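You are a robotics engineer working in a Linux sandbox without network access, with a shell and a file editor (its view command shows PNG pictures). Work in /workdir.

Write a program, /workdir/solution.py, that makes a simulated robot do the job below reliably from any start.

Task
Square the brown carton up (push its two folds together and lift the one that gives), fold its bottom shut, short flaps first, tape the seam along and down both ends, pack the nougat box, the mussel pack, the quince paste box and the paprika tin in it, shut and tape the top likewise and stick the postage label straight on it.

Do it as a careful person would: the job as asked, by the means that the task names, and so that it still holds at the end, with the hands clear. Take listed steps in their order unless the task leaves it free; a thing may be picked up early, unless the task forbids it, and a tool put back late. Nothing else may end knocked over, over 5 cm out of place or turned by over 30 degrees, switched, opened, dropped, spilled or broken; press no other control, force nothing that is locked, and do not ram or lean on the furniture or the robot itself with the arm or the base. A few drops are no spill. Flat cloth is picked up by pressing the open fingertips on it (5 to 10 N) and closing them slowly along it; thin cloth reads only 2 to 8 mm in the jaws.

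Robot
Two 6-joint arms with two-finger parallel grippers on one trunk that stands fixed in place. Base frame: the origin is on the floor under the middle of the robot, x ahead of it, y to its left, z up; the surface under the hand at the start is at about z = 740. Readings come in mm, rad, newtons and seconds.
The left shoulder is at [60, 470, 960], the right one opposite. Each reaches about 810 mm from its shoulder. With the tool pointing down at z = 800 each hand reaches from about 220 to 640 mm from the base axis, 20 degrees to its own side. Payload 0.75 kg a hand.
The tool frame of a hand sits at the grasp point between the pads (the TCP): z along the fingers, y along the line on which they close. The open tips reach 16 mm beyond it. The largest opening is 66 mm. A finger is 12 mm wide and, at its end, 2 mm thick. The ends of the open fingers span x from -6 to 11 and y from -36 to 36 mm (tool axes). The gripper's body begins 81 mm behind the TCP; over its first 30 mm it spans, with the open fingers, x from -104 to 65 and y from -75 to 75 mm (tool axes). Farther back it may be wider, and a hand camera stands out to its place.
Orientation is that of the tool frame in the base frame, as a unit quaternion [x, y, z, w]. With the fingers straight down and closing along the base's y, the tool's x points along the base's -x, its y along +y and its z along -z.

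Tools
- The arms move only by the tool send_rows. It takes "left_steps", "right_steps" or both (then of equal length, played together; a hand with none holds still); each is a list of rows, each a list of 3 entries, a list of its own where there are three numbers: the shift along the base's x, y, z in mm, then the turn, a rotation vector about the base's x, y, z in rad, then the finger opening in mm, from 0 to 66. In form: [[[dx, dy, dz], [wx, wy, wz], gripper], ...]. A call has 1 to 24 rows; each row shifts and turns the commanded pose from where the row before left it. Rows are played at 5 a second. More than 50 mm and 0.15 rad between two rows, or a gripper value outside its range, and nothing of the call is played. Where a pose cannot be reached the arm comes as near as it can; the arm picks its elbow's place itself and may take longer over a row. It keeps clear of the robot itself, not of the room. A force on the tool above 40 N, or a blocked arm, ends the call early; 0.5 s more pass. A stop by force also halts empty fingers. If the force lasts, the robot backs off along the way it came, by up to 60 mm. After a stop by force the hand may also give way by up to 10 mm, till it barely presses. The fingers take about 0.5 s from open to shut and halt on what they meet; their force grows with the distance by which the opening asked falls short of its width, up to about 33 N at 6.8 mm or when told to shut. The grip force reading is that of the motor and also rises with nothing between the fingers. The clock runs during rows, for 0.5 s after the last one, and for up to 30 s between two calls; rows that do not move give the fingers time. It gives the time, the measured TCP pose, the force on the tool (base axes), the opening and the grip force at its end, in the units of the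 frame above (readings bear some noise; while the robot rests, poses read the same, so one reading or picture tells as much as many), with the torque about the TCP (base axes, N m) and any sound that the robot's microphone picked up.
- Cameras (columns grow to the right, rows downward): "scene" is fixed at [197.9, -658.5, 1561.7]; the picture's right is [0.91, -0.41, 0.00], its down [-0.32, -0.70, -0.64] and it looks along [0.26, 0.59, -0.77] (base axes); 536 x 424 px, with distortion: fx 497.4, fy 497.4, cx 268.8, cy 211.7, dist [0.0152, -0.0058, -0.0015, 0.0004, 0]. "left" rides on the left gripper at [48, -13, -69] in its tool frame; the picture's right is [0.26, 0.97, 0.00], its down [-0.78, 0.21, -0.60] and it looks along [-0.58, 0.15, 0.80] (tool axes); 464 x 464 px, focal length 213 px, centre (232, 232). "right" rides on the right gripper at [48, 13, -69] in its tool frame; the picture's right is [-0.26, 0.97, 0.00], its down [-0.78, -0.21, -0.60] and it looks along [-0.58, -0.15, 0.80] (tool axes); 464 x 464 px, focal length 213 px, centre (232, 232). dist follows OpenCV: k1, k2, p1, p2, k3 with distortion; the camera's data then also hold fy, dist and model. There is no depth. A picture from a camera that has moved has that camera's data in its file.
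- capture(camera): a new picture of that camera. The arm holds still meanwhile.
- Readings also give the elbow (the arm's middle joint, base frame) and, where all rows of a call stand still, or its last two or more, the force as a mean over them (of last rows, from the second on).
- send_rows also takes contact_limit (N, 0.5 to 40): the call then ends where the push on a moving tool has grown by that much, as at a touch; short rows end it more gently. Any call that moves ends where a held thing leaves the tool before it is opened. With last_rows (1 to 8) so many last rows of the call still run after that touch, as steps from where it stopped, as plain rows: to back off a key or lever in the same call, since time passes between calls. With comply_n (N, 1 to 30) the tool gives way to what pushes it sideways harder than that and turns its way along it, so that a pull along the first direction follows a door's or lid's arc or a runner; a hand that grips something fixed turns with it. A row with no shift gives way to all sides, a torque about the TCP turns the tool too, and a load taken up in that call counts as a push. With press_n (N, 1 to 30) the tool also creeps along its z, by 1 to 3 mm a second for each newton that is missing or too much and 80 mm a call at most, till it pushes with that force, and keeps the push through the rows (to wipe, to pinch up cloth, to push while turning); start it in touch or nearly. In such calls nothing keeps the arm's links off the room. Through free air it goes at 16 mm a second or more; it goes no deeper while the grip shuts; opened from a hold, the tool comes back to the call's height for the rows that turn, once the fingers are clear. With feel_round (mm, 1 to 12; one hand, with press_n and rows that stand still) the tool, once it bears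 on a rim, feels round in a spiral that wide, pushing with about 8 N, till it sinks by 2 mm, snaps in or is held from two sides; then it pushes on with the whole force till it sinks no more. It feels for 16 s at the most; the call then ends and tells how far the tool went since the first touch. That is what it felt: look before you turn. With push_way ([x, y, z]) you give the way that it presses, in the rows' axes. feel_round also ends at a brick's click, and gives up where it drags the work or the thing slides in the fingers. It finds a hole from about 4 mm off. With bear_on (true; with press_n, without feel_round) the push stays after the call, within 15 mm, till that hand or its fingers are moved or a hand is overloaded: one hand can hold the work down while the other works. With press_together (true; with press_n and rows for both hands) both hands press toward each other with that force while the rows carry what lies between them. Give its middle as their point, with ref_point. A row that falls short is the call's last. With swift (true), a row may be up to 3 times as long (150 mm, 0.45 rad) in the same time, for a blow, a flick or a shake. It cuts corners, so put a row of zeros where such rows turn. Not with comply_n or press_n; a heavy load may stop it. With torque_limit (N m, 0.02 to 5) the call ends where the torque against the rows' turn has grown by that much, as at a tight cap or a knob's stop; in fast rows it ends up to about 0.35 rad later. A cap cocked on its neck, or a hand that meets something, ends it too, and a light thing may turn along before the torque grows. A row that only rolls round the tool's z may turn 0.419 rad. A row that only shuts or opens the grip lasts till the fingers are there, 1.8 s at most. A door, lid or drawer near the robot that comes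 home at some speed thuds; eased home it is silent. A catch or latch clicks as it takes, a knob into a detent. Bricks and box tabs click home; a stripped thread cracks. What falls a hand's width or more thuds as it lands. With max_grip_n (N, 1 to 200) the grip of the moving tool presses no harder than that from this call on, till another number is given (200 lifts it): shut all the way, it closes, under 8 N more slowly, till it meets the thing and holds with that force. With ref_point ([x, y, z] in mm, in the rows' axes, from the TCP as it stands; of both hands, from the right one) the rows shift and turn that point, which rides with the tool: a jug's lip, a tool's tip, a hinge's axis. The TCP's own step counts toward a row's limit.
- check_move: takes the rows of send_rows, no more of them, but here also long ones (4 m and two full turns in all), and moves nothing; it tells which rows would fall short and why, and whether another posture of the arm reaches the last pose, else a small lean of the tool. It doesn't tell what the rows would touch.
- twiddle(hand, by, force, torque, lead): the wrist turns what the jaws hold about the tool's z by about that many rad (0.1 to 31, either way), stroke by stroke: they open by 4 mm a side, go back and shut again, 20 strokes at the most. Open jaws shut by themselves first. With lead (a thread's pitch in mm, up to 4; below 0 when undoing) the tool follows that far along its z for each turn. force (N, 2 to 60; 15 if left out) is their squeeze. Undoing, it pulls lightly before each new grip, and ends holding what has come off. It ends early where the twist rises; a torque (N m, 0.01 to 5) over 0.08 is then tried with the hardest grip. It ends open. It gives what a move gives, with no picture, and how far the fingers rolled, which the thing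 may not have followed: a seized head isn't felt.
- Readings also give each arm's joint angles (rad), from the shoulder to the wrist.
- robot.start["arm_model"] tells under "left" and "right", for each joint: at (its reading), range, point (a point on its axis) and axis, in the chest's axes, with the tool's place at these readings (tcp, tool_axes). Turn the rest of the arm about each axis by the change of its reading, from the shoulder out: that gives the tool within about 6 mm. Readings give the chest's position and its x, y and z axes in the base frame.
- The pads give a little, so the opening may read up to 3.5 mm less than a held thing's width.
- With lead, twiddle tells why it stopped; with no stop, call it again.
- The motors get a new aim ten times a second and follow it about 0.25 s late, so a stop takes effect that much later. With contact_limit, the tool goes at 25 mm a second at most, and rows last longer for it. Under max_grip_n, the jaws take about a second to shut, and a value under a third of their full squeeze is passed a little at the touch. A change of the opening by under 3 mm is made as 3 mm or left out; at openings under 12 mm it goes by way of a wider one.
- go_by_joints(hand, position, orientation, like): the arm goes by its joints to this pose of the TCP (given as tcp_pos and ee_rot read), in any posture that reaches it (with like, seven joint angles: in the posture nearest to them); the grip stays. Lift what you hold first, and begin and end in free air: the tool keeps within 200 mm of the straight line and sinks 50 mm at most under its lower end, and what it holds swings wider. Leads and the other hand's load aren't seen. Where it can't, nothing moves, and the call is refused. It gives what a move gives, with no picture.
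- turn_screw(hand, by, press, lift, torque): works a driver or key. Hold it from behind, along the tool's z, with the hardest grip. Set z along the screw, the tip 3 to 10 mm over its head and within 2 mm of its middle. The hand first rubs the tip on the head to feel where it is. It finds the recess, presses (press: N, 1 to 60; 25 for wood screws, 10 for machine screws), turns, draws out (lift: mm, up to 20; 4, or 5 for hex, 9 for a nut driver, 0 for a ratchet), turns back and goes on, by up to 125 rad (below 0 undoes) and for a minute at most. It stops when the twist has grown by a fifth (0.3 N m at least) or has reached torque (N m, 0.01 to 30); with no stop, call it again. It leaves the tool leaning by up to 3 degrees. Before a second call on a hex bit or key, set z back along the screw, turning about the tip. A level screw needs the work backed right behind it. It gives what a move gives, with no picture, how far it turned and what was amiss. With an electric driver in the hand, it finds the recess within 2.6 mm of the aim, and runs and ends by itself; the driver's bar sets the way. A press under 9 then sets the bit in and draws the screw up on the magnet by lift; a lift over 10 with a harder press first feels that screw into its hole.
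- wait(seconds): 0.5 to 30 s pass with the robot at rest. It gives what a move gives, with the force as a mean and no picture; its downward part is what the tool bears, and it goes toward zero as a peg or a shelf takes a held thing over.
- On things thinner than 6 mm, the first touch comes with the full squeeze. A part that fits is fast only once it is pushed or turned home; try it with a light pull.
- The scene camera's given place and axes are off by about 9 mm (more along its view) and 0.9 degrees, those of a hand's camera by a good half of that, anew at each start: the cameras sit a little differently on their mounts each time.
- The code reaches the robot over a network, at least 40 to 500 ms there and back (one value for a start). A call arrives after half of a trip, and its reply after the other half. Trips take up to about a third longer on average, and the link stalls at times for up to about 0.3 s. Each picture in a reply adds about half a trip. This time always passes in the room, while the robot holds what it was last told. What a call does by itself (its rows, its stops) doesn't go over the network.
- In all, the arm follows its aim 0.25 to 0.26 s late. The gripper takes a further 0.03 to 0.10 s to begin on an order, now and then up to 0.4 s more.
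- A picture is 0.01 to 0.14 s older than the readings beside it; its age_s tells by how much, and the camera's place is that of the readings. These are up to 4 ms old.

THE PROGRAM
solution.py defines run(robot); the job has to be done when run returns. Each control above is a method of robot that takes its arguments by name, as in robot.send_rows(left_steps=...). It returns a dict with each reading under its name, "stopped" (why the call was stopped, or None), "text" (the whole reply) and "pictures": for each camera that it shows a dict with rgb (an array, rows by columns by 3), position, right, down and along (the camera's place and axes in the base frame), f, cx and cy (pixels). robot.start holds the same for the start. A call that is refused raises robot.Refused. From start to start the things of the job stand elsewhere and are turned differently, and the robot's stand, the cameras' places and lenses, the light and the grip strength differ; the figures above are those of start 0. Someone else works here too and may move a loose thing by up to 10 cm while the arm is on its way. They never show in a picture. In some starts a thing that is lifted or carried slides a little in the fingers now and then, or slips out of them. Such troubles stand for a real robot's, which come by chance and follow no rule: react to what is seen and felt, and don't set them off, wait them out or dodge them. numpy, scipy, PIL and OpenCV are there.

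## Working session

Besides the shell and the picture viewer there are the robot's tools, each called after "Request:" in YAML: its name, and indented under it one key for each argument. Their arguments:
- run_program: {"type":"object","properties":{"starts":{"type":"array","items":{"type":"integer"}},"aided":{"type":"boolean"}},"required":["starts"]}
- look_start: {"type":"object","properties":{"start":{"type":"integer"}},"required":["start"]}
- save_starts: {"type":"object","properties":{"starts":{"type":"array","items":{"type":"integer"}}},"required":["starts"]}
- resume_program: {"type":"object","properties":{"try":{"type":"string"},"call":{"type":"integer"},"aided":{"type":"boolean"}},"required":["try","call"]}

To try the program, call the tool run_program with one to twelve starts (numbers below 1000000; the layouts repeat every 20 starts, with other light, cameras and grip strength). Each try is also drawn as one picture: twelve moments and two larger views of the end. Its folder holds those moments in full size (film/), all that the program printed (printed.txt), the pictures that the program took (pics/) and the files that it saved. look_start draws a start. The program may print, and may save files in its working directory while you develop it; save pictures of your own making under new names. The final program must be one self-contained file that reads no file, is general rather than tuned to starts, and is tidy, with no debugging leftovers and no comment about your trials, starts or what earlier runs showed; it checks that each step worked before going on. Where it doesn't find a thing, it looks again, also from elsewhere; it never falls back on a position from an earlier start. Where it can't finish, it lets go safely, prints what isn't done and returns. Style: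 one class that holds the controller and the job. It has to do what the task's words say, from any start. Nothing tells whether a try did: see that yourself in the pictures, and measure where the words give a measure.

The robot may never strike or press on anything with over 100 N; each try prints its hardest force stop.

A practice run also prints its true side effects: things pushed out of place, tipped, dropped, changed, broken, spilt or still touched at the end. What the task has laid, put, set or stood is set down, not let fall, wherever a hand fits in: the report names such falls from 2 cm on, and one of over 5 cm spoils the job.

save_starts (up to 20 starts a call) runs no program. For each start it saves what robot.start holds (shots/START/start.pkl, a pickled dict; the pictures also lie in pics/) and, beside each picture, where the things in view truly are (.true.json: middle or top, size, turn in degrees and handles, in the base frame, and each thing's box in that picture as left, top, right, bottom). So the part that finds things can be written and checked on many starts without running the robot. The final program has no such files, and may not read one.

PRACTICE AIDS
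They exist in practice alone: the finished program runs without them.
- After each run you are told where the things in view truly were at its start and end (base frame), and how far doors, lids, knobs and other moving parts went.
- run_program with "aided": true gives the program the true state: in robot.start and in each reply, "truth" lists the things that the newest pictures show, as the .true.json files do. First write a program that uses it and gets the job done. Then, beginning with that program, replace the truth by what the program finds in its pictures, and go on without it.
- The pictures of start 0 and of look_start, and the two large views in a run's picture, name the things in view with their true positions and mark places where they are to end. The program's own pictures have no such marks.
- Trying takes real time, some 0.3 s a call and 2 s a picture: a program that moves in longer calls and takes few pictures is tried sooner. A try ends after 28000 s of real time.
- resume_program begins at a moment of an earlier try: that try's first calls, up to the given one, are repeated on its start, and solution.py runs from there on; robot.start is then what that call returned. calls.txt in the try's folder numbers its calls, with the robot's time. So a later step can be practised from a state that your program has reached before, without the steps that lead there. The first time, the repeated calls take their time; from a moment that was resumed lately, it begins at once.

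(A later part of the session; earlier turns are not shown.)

```bash
cd /workdir; ls; wc -l src/*.py
```

```text
__pycache__
build.py
core.py
crop.py
dev.py
dry.py
dryall.sh
ed.py
ft.py
fv.py
last.sh
lg.sh
mkmap.py
mont.py
old
pics
q.py
runs
shots
solution.py
src
start0
sv.py
t5.py
t6.py
t7.py
t8.py
t9.py
topview.py
tv.py
v
vt.py
    58 src/00_head.py
   172 src/10_math.py
   115 src/12_vision.py
   127 src/14_match.py
   189 src/15_carton.py
    62 src/16_shapes.py
    75 src/17_fit.py
   359 src/20_motion.py
   222 src/30_eyes.py
   109 src/35_handling.py
   131 src/40_places.py
   186 src/50_square.py
   266 src/60_shut.py
   174 src/70_pack.py
    73 src/80_label.py
    27 src/90_job.py
  2345 total
```

```bash
cd /workdir; cat src/00_head.py src/10_math.py
```

```text
"""Squares up a flat carton, shuts and tapes its bottom, packs it, seals it and labels it.

Lengths are in mm and poses are true poses in the base frame: the joint readings plus
offsets that the program finds from its own pictures.
"""
import itertools
from contextlib import suppress
from types import SimpleNamespace as Record

import cv2
import numpy as np
from scipy.sparse.csgraph import dijkstra
from scipy.spatial.transform import Rotation

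X, Y, Z = np.eye(3)
SIDE = {"left": -1.0, "right": 1.0}
OTHER = {"left": "right", "right": "left"}
CAMERAS = ("left", "right", "scene")
TABLE = 740.0

# The arms.
LOW = np.array([-3.054, -1.815, 0.035, -3.054, -1.832, -3.054])
HIGH = np.array([3.054, 1.221, 3.106, 3.054, 2.199, 3.054])
UPPER_ARM, ELBOW_BEND, FOREARM, HAND = np.hypot(300, 60), np.arctan2(60, 300), 300.0, 199.7
STIFFNESS = np.array([200.0, 300.0, 300.0, 100.0, 100.0, 30.0])
JOINT_COST = np.array([1.5, 1.5, 1.2, 0.6, 0.7, 0.5])
TIP = np.array([0.0, 0.0, 16.0])
OPEN = 66.0

# The first look round: where each hand's camera goes, the spot of the table it looks at, and its roll.
SURVEY = {"left": [(350, 0, 1000, 450, 200, 0), (300, 400, 1050, 400, 150, -30), (300, 0, 1000, 400, -200, -30),
                   (330, 100, 1120, 560, 0, 0), (380, 50, 1000, 400, -150, 150), (350, 50, 1000, 400, 200, 150),
                   (380, 220, 1120, 450, 100, 120), (500, 350, 1000, 450, 200, 30), (250, 100, 1000, 450, 200, 90),
                   (330, 250, 1150, 480, 150, 0)],
          "right": [(350, 0, 1000, 450, -200, 0), (400, -150, 1000, 500, 50, 30), (350, -100, 1000, 400, 100, 150),
                    (350, -150, 1000, 500, 0, -120), (250, -350, 1000, 450, -450, 120),
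                    (500, -400, 1050, 400, -200, -90), (480, -300, 1000, 400, -500, -90),
                    (250, -600, 1050, 450, -500, 30), (330, -450, 1130, 500, -400, -60), (330, -200, 1130, 520, -200, 0)]}

# The carton: its inner size, its flaps and its board. Walls go front, right, back, left; ends go bottom, top.
LENGTH, WIDTH, FLAP, BOARD = 210.0, 145.0, 73.0, 3.7
FRONT, RIGHT, BACK, LEFT = range(4)
BOTTOM, TOP = range(2)
HINGE = (48.5, 45.0, 48.5, 45.0)
HALF_LONG, HALF_WIDE = LENGTH / 2 + BOARD, WIDTH / 2 + BOARD
LIKELY, SURE = 0.26, 0.33  # how well its edges show where the carton is taken to be

# The other things: sizes, and the tones (with their spread) that they show against white.
GOODS = {"nougat box": ((135, 52, 22), "cream"), "mussel pack": ((100, 56, 28), "blue"),
         "quince paste box": ((70, 50, 36), "yellow"), "paprika tin": ((48, 38, 66), "red")}
SLOTS = {"nougat box": (-63, 0), "mussel pack": (65, 0), "quince paste box": (0, 28), "paprika tin": (0, -40)}
LABEL, FEEDER, TRAY = (114, 76), (118, 120, 75), 8.0
GUN_GRIP, ROLLER = np.array([-52.0, -18.0, -9.0]), np.array([141.5, -50.5, 0.0])
COLOURS = {"wood": ((-0.37, 0.25, 0.33), (0.4, 0.06, 0.08)), "card": ((-0.24, 0.16, 0.32), (0.4, 0.04, 0.07)),
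           "white": ((0.1, 0, 0), (0.3, 0.04, 0.05)), "cream": ((0.1, 0.04, 0.09), (0.3, 0.04, 0.045)),
           "blue": ((-0.5, -0.27, -0.36), (0.6, 0.16, 0.17)), "yellow": ((-0.1, 0.11, 1.1), (0.5, 0.12, 0.45)),
           "red": ((-0.7, 0.9, 0.2), (0.6, 0.3, 0.3)), "orange": ((-0.5, 0.37, 0.72), (0.5, 0.12, 0.25)),
           "slate": ((-0.85, -0.05, -0.09), (0.4, 0.07, 0.09))}

def vec(*values):
    return np.array(values, float)


def norm(v):
    return np.linalg.norm(v, axis=-1)


def unit(v):
    v = np.asarray(v, float)
    return v / norm(v)[..., None]


def wrap(angle, period=2 * np.pi):
    return (angle + period / 2) % period - period / 2


def turn(rotvec):
    rotvec = np.asarray(rotvec, float)
    return Rotation.from_rotvec(rotvec.reshape(-1, 3)).as_matrix().reshape(rotvec.shape + (3,))


def spin(axis, degrees):
    return turn(np.radians(degrees)[..., None] * unit(axis))


def rotvec(rot):
    return Rotation.from_matrix(rot.reshape(-1, 3, 3)).as_rotvec().reshape(rot.shape[:-1])


def heading(v):
    return np.degrees(np.arctan2(v[1], v[0]))


def frame(z, x=None, y=None):
    """The rotation with this z axis and its x (or y) axis as near as can be to the one given."""
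    z = unit(z)
    x = np.cross(y, z) if x is None else np.asarray(x, float)
    x = unit(x - z * (x * z).sum(-1, keepdims=True))
    return np.stack([x, np.cross(z, x), z + 0 * x], -1)


def about(axis, angle):
    """Rotations about a coordinate axis (0, 1 or 2), for an array of angles in rad."""
    rot = np.zeros(np.shape(angle) + (3, 3))
    i, j = (axis + 1) % 3, (axis + 2) % 3
    rot[..., axis, axis] = 1
    rot[..., i, i] = rot[..., j, j] = np.cos(angle)
    rot[..., j, i] = np.sin(angle)
    rot[..., i, j] = -rot[..., j, i]
    return rot


def shoulder(hand):
    return vec(60, -470 * SIDE[hand], 960)


def links(hand, q):
    """Elbow, wrist, TCP and tool rotation for joint angles q (any number of them at once)."""
    s = SIDE[hand]
    base = about(2, s * q[..., 0])
    elbow = shoulder(hand) + UPPER_ARM * (base @ about(1, q[..., 1] + ELBOW_BEND))[..., 2]
    fore = base @ about(1, q[..., 1] + q[..., 2])
    wrist = elbow + FOREARM * fore[..., 2]
    rot = fore @ about(2, s * q[..., 3]) @ about(1, q[..., 4]) @ about(2, s * q[..., 5])
    return elbow, wrist, wrist + HAND * rot[..., 2], rot


def forward(hand, q):
    return links(hand, q)[2:]


def inverse(hand, pos, rot, flipped=False):
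    """Joint angles for tool poses, NaN where the pose is too far."""
    s = SIDE[hand]
    w = pos - HAND * rot[..., 2] - shoulder(hand)
    cos = ((w * w).sum(-1) - UPPER_ARM ** 2 - FOREARM ** 2) / (2 * UPPER_ARM * FOREARM)
    bend = np.arccos(np.clip(cos, -1, 1))
    q1 = np.arctan2(w[..., 1], w[..., 0])
    q2 = (np.arctan2(np.hypot(w[..., 0], w[..., 1]), w[..., 2]) - ELBOW_BEND
          - np.arctan2(FOREARM * np.sin(bend), UPPER_ARM + FOREARM * np.cos(bend)))
    q3 = bend + ELBOW_BEND
    m = np.swapaxes(about(2, q1) @ about(1, q2 + q3), -1, -2) @ rot
    q4 = wrap(s * np.arctan2(m[..., 1, 2], m[..., 0, 2]) + np.pi * flipped)
    q5 = np.arccos(np.clip(m[..., 2, 2], -1, 1)) * (-1 if flipped else 1)
    q6 = wrap(s * np.arctan2(m[..., 2, 1], -m[..., 2, 0]) + np.pi * flipped)
    q = np.stack([s * q1, q2, q3, q4, q5, q6], -1)
    return np.where(np.abs(cos)[..., None] <= 1, q, np.nan)


def joint_drag(hand, q):
    """How far each joint sags under the arm's weight, and how far its friction makes it trail (rad)."""
    elbow, wrist, _, rot = links(hand, q)
    lever = 0.35 * elbow + 0.65 * wrist + 32 * rot[:, 2] - shoulder(hand)
    weight = np.hypot(lever[0], lever[1]) / 400
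    return vec(0, 26 * weight, 4, 0, 1, 0) / 1000, vec(3.6, 7.5 + 13 * weight, 7.2, 3.6, 4.5, 4.3) / 1000


def joint_give(hand, q, force, point):
    """How far the joints give when a point of the tool (in its own frame) pushes with a force."""
    pos, rot = forward(hand, np.vstack([q, q + 1e-5 * np.eye(6)]))
    places = pos + rot @ point
    return (places[1:] - places[0]) @ force / 1e-2 / STIFFNESS


def between(start, end, count):
    """Poses after start up to end, in count even steps."""
    part = np.arange(1, count + 1)[:, None] / count
    swing = rotvec(end[1] @ start[1].T)
    return start[0] + part * (end[0] - start[0]), turn(part * swing) @ start[1]


def stacked(path):
    """Turns a list of waypoints, each with the poses of all options, into poses [option, waypoint]."""
    return [np.stack(column, 1) for column in zip(*path)]


def box(centre, size, rot=None, corner=0.0):
    """A box whose edges along its z are rounded by corner."""
    return Record(centre=np.array(centre, float), half=np.array(size, float) / 2,
                  rot=np.eye(3) if rot is None else rot, corner=corner)


def box_distance(b, points):
    def outside(s, t):
        return np.hypot(np.maximum(s, 0), np.maximum(t, 0)) + np.minimum(np.maximum(s, t), 0)

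    d = np.abs((points - b.centre) @ b.rot) - b.half
    return outside(outside(d[..., 0] + b.corner, d[..., 1] + b.corner) - b.corner, d[..., 2])


def gun_boxes(pos, rot):
    """The tape gun's roll, handle and head; its x points from the handle to the roller."""
    parts = {"gun roll": ((35, 9, 0), (108, 108, 58), 54), "gun handle": ((-87, -18, -3), (134, 24, 34), 0),
             "gun head": ((112, -30, 0), (84, 66, 58), 20)}
    return {name: box(pos + rot @ vec(*at), size, rot, corner) for name, (at, size, corner) in parts.items()}


def fill(b, radius):
    """Balls (x, y, z, radius) that roughly fill a box."""
    radius = min(radius, max(b.half.min(), 5.0))
    spans = np.maximum(b.half - radius, 0)
    axes = [np.linspace(-s, s, int(np.ceil(s / radius * 1.2)) + 1) for s in spans]
    points = np.array(list(itertools.product(*axes))) @ b.rot.T + b.centre
    return np.column_stack([points, np.full(len(points), radius)])


def apart(centres, radii, theirs, their_radii):
    """How far sets of balls stay from one other set."""
    flat = centres.reshape(-1, 3)
    near = ((theirs > flat.min(0) - 140) & (theirs < flat.max(0) + 140)).all(-1)
    theirs = theirs[near]
    square = (centres ** 2).sum(-1)[..., None] - 2 * centres @ theirs.T + (theirs ** 2).sum(-1)
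    return (np.sqrt(np.maximum(square, 0)) - radii[:, None] - their_radii[near]).min((-1, -2), initial=100)


def hand_balls(hand, opening):
    """Balls that fill the fingers, and balls that fill the rest of the hand, in the tool frame."""
    fingers, body = [], []
    for side in (-1, 1):
        for z in (15, 6, -4, -15, -27, -40):
            radius, half = 1 + (16 - z) * 0.197, 5 + (16 - z) * 0.41
            fingers += [(x * (half - radius), side * (opening / 2 + radius), z, radius) for x in (-1, 0, 1)]
        body += [(x, side * (opening / 2 + 12), -64, 14) for x in (-9, 9)]
        body += [(-95, side * 15, -107, 10), (-95, side * 15, -133, 10)]
    body += [(x, y, -91, 12) for x in (-24, 14) for y in np.linspace(-64, 64, 7)]
    body += [(x, 13 * SIDE[hand], -84, 16) for x in (34, 51)]
    body += [(x, 0, -120, 25) for x in (-45, -78)]
    body += [(0, 0, z, 35) for z in (-120, -155, -190, -220)]
    return np.array(fingers, float), np.array(body, float)
```

```bash
cd /workdir; cat src/20_motion.py
```

```text
class Packer:
    """The arms' controller, the eyes and the job."""

    def __init__(self, robot):
        self.robot = robot
        self.now = robot.start
        self.rng = np.random.default_rng(0)
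        self.offset = {h: np.zeros(6) for h in SIDE}
        self.grip = {h: OPEN for h in SIDE}
        self.load = {h: np.zeros((0, 4)) for h in SIDE}
        self.point = {h: TIP for h in SIDE}
        self.aim, self.slip, self.trim, self.push, self.sent = {}, {}, {}, {}, {}
        for hand in SIDE:
            self.restart(hand)
        self.table, self.table_edge = TABLE, 0.0
        self.world = {"stand": box((0, 0, 730), (350, 1400, 200))}
        self.errors = {camera: np.zeros(12) for camera in CAMERAS}
        self.mount, self.white, self.things, self.held, self.homes = {}, {}, {}, {}, {}
        self.troubles = RuntimeError, robot.Refused
        self.carton, self.sealed, self.passed, self.inside = None, set(), [], []
        self.heard = ""

    # ------------------------------------------------------------------ readings

    def call(self, name, **arguments):
        reply = getattr(self.robot, name)(**arguments)
        if "t" in reply:
            self.now = reply
            self.heard += str(reply.get("heard", ""))
        return reply

    def reading(self, hand):
        """The joint angles as read, freed of their noise by the steadier reading of the tool's pose."""
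        rough = np.delete(np.array(self.now[hand + "_joint angles"], float), 2)
        fine = inverse(hand, *self.read_pose(hand), rough[4] < 0)
        return fine if np.abs(fine - rough).max() < 0.02 else rough

    def read_pose(self, hand):
        return (np.array(self.now[hand + "_tcp_pos"], float),
                Rotation.from_quat(self.now[hand + "_ee_rot"]).as_matrix())

    def joints(self, hand):
        return self.reading(hand) + self.offset[hand]

    def pose(self, hand):
        """Where the tool is."""
        return forward(hand, self.joints(hand))

    def goal(self, hand):
        """Where the tool was last told to be."""
        return forward(hand, self.aim[hand] + self.offset[hand])

    def tip(self, hand):
        """Where the point that the hand works with is."""
        pos, rot = self.pose(hand)
        return pos + rot @ self.point[hand]

    def gap(self, hand):
        return self.now[hand + "_finger_gap"]

    def pushing(self):
        return tuple(hand for hand in SIDE if self.push[hand].any())

    def restart(self, hand):
        """Takes the arm to be told to stay where it is, as it is after a stop."""
        self.aim[hand] = self.reading(hand)
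        self.slip[hand], self.trim[hand], self.push[hand] = np.zeros(6), np.zeros(6), np.zeros(3)
        self.sent[hand] = forward(hand, self.aim[hand] - joint_drag(hand, self.aim[hand])[0])

    # ------------------------------------------------------------------ moving

    def command(self, hand, q):
        """Aims at true joint angles q and gives the angles to command for them."""
        aim = q - self.offset[hand]
        step = aim - self.aim[hand]
        sag, friction = joint_drag(hand, aim)
        self.slip[hand] = np.clip(self.slip[hand] + step / 0.001, -1, 1)
        self.trim[hand] = self.trim[hand] * np.exp(-np.abs(step) / 0.25)
        self.aim[hand] = aim
        give = joint_give(hand, q, self.push[hand], self.point[hand]) if self.push[hand].any() else 0
        return aim - sag + self.slip[hand] * friction + self.trim[hand] + give

    def follow(self, paths, grips=None, pushes=None, **options):
        """Plays joint paths (one row each entry) of one or both hands.

        On the way, the force that a hand pushes with changes evenly to the one in pushes, and stays.
        """
        self.grip.update(grips or {})
        rows = {hand: [] for hand in paths}
        count = max(map(len, paths.values()))
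        for i in range(count):
            for hand, force in (pushes or {}).items():
                self.push[hand] = self.push[hand] + (force - self.push[hand]) / (count - i)
            poses = {h: forward(h, self.command(h, path[min(i, len(path) - 1)])) for h, path in paths.items()}
            size = max(max(norm(pos - self.sent[h][0]) / 49, norm(rotvec(rot @ self.sent[h][1].T)) / 0.147)
                       for h, (pos, rot) in poses.items())
            for hand, pose in poses.items():
                for pos, rot in zip(*between(self.sent[hand], pose, int(size) + 1)):
                    shift = np.round(pos - self.sent[hand][0], 1)
                    swing = np.round(rotvec(rot @ self.sent[hand][1].T), 3)
                    self.sent[hand] = self.sent[hand][0] + shift, turn(swing) @ self.sent[hand][1]
                    rows[hand].append([shift.tolist(), swing.tolist(), float(self.grip[hand])])
        for first in range(0, len(rows[hand]), 24):
            reply = self.call("send_rows", **{h + "_steps": r[first:first + 24] for h, r in rows.items()}, **options)
            short = [h for h in paths if any(key.startswith(h + " hand out of reach") for key in reply)]
            if reply["stopped"] or short:
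                for hand in SIDE if reply["stopped"] else paths:
                    self.restart(hand)
                raise RuntimeError(reply["stopped"] or f"the {short[0]} hand fell short")

    def solve(self, hand, pos, rot):
        """The joint path for a row of tool poses, in the wrist's present posture."""
        path = inverse(hand, np.asarray(pos, float), rot, self.aim[hand][4] + self.offset[hand][4] < 0)
        if np.isnan(path).any():
            raise RuntimeError(f"the {hand} hand cannot reach")
        return path

    def glide(self, ways, step=25.0, **options):
        """Moves hands in step with each other along straight lines through their lists of poses."""
        last, paths = {hand: self.goal(hand) for hand in ways}, {hand: [] for hand in ways}
        for poses in zip(*ways.values()):
            poses = dict(zip(ways, poses))
            count = max(max(norm(pos - last[h][0]) / step, norm(rotvec(rot @ last[h][1].T)) / 0.1, 1)
                        for h, (pos, rot) in poses.items())
            for hand, pose in poses.items():
                paths[hand] += list(self.solve(hand, *between(last[hand], pose, int(np.ceil(count - 1e-6)))))
            last = poses
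        self.follow(paths, **options)

    def trace(self, strokes, marks, step=25.0, **options):
        """Moves hands through some waypoints of their strokes."""
        self.glide({s.hand: [(s.pos[j], s.rot[j]) for j in marks] for s in strokes}, step, **options)

    def shift(self, hand, *moves, step=25.0, **options):
        pos, rot = self.goal(hand)
        self.glide({hand: [(pos + move, rot) for move in np.cumsum(moves, 0)]}, step, **options)

    def press(self, pushes, rows=4):
        """Changes the forces that hands push with where they are."""
        self.follow({h: [self.aim[h] + self.offset[h]] * rows for h in pushes}, pushes=pushes)

    def set_grip(self, hand, opening, rows=3, **options):
        self.follow({hand: [self.aim[hand] + self.offset[hand]] * rows}, {hand: opening}, **options)

    def settle(self, *hands, tolerance=2.0):
        """Nudges hands in free air until they stand where they were told to."""
        for _ in range(3):
            paths = {}
            for hand in hands:
                if norm(self.pose(hand)[0] - self.goal(hand)[0]) > tolerance:
                    error = self.reading(hand) - self.aim[hand]
                    error = np.where(np.abs(error) > vec(1.5, 1.5, 2, 4, 4, 6) / 1000, np.clip(error, -0.04, 0.04), 0)
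                    way = np.where(error == 0, self.slip[hand], -np.sign(error))
                    # A joint that must turn back is led short, so that it does not overshoot.
                    short = 0.2 * (way - self.slip[hand]) * joint_drag(hand, self.aim[hand])[1]
                    self.trim[hand], self.slip[hand] = self.trim[hand] - error - short, way
                    paths[hand] = [self.aim[hand] + self.offset[hand]] * 2
            if not paths:
                return
            self.follow(paths)

    # ------------------------------------------------------------------ planning

    def balls(self, hand, q, opening=None):
        """Centres and radii of balls that fill the arm, and how many of them (the first) may touch things."""
        fingers, body = hand_balls(hand, self.grip[hand] if opening is None else opening)
        local = np.vstack([self.load[hand], fingers, body])
        elbow, wrist, pos, rot = links(hand, q)
        part = np.linspace(0, 0.85, 6)[:, None]
        centres = np.concatenate([pos[..., None, :] + local[:, :3] @ np.swapaxes(rot, -1, -2),
                                  elbow[..., None, :] + part * (wrist - elbow)[..., None, :]], -2)
        return centres, np.r_[local[:, 3], np.full(6, 38.0)], len(local) - len(body)

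    def clearance(self, hand, q, opening=None, touch=(), ignore=(), other=None):
        """How far the arm stays from everything at each of the joint vectors q.

        The fingers and what they hold may meet the things named in touch. The other arm is taken
        to stand at the joint angles other, or where it is.
        """
        centres, radii, soft = self.balls(hand, q, opening)
        lowest, highest = centres.reshape(-1, 3).min(0) - 100, centres.reshape(-1, 3).max(0) + 100
        room = np.full(q.shape[:-1], 60.0)
        for name, b in self.world.items():
            span = np.abs(b.rot) @ b.half
            if name.startswith(tuple(ignore)) or (b.centre + span < lowest).any() or (b.centre - span > highest).any():
                continue
            first = soft if name.startswith(tuple(touch)) else 0
            room = np.minimum(room, (box_distance(b, centres[..., first:, :]) - radii[first:]).min(-1))
        if "arm" not in ignore:
            theirs, their_radii, _ = self.balls(OTHER[hand], self.joints(OTHER[hand]) if other is None else other)
            room = np.minimum(room, apart(centres, radii, theirs, their_radii) - 10)
        return room

    def choose(self, hand, pos, rot, cost=0.0, want=20.0, least=3.0, leap=(), opening=OPEN, touch=(), ignore=(),
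               beside=None):
        """Picks the best of several strokes, given as poses [option, waypoint].

        Gives a record with the option's index, its poses, its joint angles and its strain (lower is
        better). From the waypoints in leap, the arm will travel to the next by any way. Meanwhile,
        the other hand may go through the stroke beside.
        """
        pos, rot = np.broadcast_arrays(np.asarray(pos, float)[..., None], rot)
        pos = pos[..., 0]
        count = len(pos)
        q = np.concatenate([inverse(hand, pos, rot, flipped) for flipped in (False, True)])
        read = q - self.offset[hand]
        slack = np.minimum(read - LOW, HIGH - read).min((-1, -2))
        slack = np.minimum(slack, q[..., 2].min(-1) - ELBOW_BEND - 0.38)
        slack = np.minimum(slack, np.abs(read[..., 4]).min(-1) - 0.15)
        steps = np.abs(np.diff(q, axis=1))
        jump = np.delete(steps, list(leap), 1).max((-1, -2), initial=0)
        way_there = 0.3 * np.abs(q[:, 0] - self.joints(hand)) @ JOINT_COST
        score = (np.tile(cost + np.zeros(count), 2) + 10 * np.maximum(0.3 - slack, 0) + way_there
                 + 0.3 * steps[:, list(leap)].sum(1) @ JOINT_COST)
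        order = [i for i in np.argsort(score) if slack[i] > 0.05 and jump[i] < 1.2 and score[i] < np.inf][:1200]
        best = None
        for first in range(0, len(order), 24):
            some = np.array(order[first:first + 24])
            if best and score[some[0]] > best.score:
                break
            room = self.clearance(hand, q[some], opening, touch, ignore + ("arm",)).min(-1)
            if beside and room.max() > least:
                mine, theirs = self.balls(hand, q[some], opening), self.balls(beside.hand, beside.q, beside.opening)
                for j in range(0, len(beside.q), len(beside.q) // 6 + 1):
                    room = np.minimum(room, apart(mine[0][:, j], mine[1], theirs[0][j], theirs[1]) - 5)
            total = np.where(room > least, score[some] + 0.4 * np.maximum(want - room, 0), np.inf)
            k = np.argmin(total)
            if total[k] < (best.score if best else np.inf):
                index = some[k] % count
                best = Record(hand=hand, index=index, q=q[some[k]], pos=pos[index].copy(), rot=rot[index],
                              score=total[k], strain=total[k] - way_there[some[k]], opening=opening)
        if not best:
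            raise RuntimeError(f"the {hand} hand cannot get there")
        return best

    def route(self, hand, start, end, margin=25.0, **contact):
        """Joint waypoints from start to end that keep clear of everything, by a margin if they can."""
        ends = np.array([start, end])
        end_points = forward(hand, ends)[0]
        end_room = np.minimum(self.clearance(hand, ends, **contact), 0.8 * margin) - 3

        def clear(q):
            away = norm(forward(hand, q)[0][:, None] - end_points) + 60 * norm((q[:, None] - ends)[..., 3:])
            return self.clearance(hand, q, **contact) > np.minimum(end_room + margin * away / 125, margin).min(-1)

        def passable(a, b):
            return clear(np.linspace(a, b, int(np.abs(b - a) @ JOINT_COST / 0.07) + 3)).all()

        if passable(start, end):
            return [end]
        nodes = [start, end]
        for q in ends:
            pos, rot = forward(hand, q)
            ways = [Z, -rot[:, 2], unit(Z - rot[:, 2] + 1e-6), unit(shoulder(hand) + 400 * Z - pos)]
            lifted = pos + np.array([way * far for way in ways for far in (40, 90, 160, 250)])
            nodes += list(inverse(hand, lifted, np.broadcast_to(rot, (len(lifted), 3, 3)), q[4] < 0))
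        nodes = np.array([q for q in nodes if not np.isnan(q).any()])
        for spread in (0.15, 0.3, 0.5):
            a, b = (nodes[self.rng.integers(len(nodes), size=90)] for _ in range(2))
            mixed = a + self.rng.random((90, 1)) * (b - a) + self.rng.normal(0, spread, (90, 6))
            mixed[:, 1] -= self.rng.random(90) * 2 * spread
            extra = np.vstack([nodes[2:], mixed])
            read = extra - self.offset[hand]
            extra = extra[((read > LOW + 0.08) & (read < HIGH - 0.08)).all(-1) & (extra[:, 2] > 0.4)]
            nodes = np.vstack([ends, extra[clear(extra)]])
            length = norm((nodes[:, None] - nodes) * JOINT_COST) + 0.15
            length[0, 1] = length[1, 0] = np.inf
            passed = set()
            for _ in range(150):
                far, before = dijkstra(length + 0.15 * length ** 2, indices=1, return_predecessors=True)
                if np.isinf(far[0]):
                    break
                chain = [0]
                while chain[-1] != 1:
                    chain.append(before[chain[-1]])
                for i, j in zip(chain, chain[1:]):
                    if (i, j) not in passed and not passable(nodes[i], nodes[j]):
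                        length[i, j] = length[j, i] = np.inf
                        break
                    passed.add((i, j))
                else:
                    return list(nodes[chain[1:]])
        if margin > 8:
            return self.route(hand, start, end, margin / 2, **contact)
        raise RuntimeError(f"no clear way for the {hand} arm")

    def by_joints(self, hand, q, depth=0):
        """One straight move in joint space, for where rows would meet the wrist's singularity."""
        before = self.aim[hand], self.slip[hand], self.trim[hand]
        command = self.command(hand, q)
        pos, rot = forward(hand, command)
        try:
            reply = self.call("go_by_joints", hand=hand, position=pos.tolist(), like=np.insert(command, 2, 0).tolist(),
                              orientation=Rotation.from_matrix(rot).as_quat().tolist())
        except self.robot.Refused as refusal:
            self.aim[hand], self.slip[hand], self.trim[hand] = before
            if depth == 3:
                raise RuntimeError(str(refusal)) from refusal
            middle = (self.aim[hand] + self.offset[hand] + q) / 2
            if abs(middle[4]) < 0.15:
                middle[4] = np.copysign(0.15, middle[4])
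            self.by_joints(hand, middle, depth + 1)
            self.by_joints(hand, q, depth + 1)
            return
        self.sent[hand] = pos, rot
        if reply["stopped"]:
            for h in SIDE:
                self.restart(h)
            raise RuntimeError(reply["stopped"])

    def pass_through(self, hand, waypoints, grips, pace):
        last, path = self.aim[hand] + self.offset[hand], []
        for q in waypoints:
            wrist = vec(last[4], q[4]) - self.offset[hand][4]
            if wrist[0] * wrist[1] < 0 or np.abs(wrist).min() < 0.14:
                if path:
                    self.follow({hand: path}, grips)
                self.by_joints(hand, q)
                path = []
            else:
                pos, rot = forward(hand, np.linspace(last, q, 11))
                rows = max(norm(np.diff(pos, axis=0)).max() * 10 / 45, np.abs(q - last).max() / 0.16,
                           norm(rotvec(rot[1:] @ np.swapaxes(rot[:-1], 1, 2))).max() * 10 / 0.135)
                path += list(np.linspace(last, q, int(rows / pace) + 2)[1:])
            last = q
        self.follow({hand: path + [last]}, grips)
        if np.abs(self.joints(hand) - last).max() > 0.1:
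            self.restart(hand)
            raise RuntimeError(f"the {hand} arm did not arrive")

    def travel(self, hand, end, grip=None, pace=1.0):
        """Takes the arm through free air to the joint angles end."""
        grip = self.grip[hand] if grip is None else grip
        if grip != self.grip[hand] and self.clearance(hand, self.joints(hand), OPEN) < 5:
            self.travel(hand, end, None, pace)
            self.set_grip(hand, grip)
            return
        for tries_left in (2, 1, 0):
            waypoints = self.route(hand, self.aim[hand] + self.offset[hand], end, opening=max(grip, self.grip[hand]))
            try:
                self.pass_through(hand, waypoints, {hand: grip}, pace)
                return
            except RuntimeError:
                if not tries_left or (hand in self.held and self.gap(hand) < 10):
                    raise

    def rest(self, hand):
        self.travel(hand, inverse(hand, vec(280, -520 * SIDE[hand], 1050), frame(-Z, x=-X)))

    def begin(self, *strokes, busy=(), pace=1.0):
        """Takes hands to the starts of their strokes; an arm that is in the way, and not busy, makes room."""
        for stroke in strokes:
            other = OTHER[stroke.hand]
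            way = stroke.q if len(strokes) == 1 else stroke.q[:1]
            if other not in busy and self.clearance(stroke.hand, way, ignore=tuple(self.world)).min() < 25:
                self.rest(other)
            self.travel(stroke.hand, stroke.q[0], None if stroke.hand in self.held else stroke.opening, pace)
            busy += (stroke.hand,)
```

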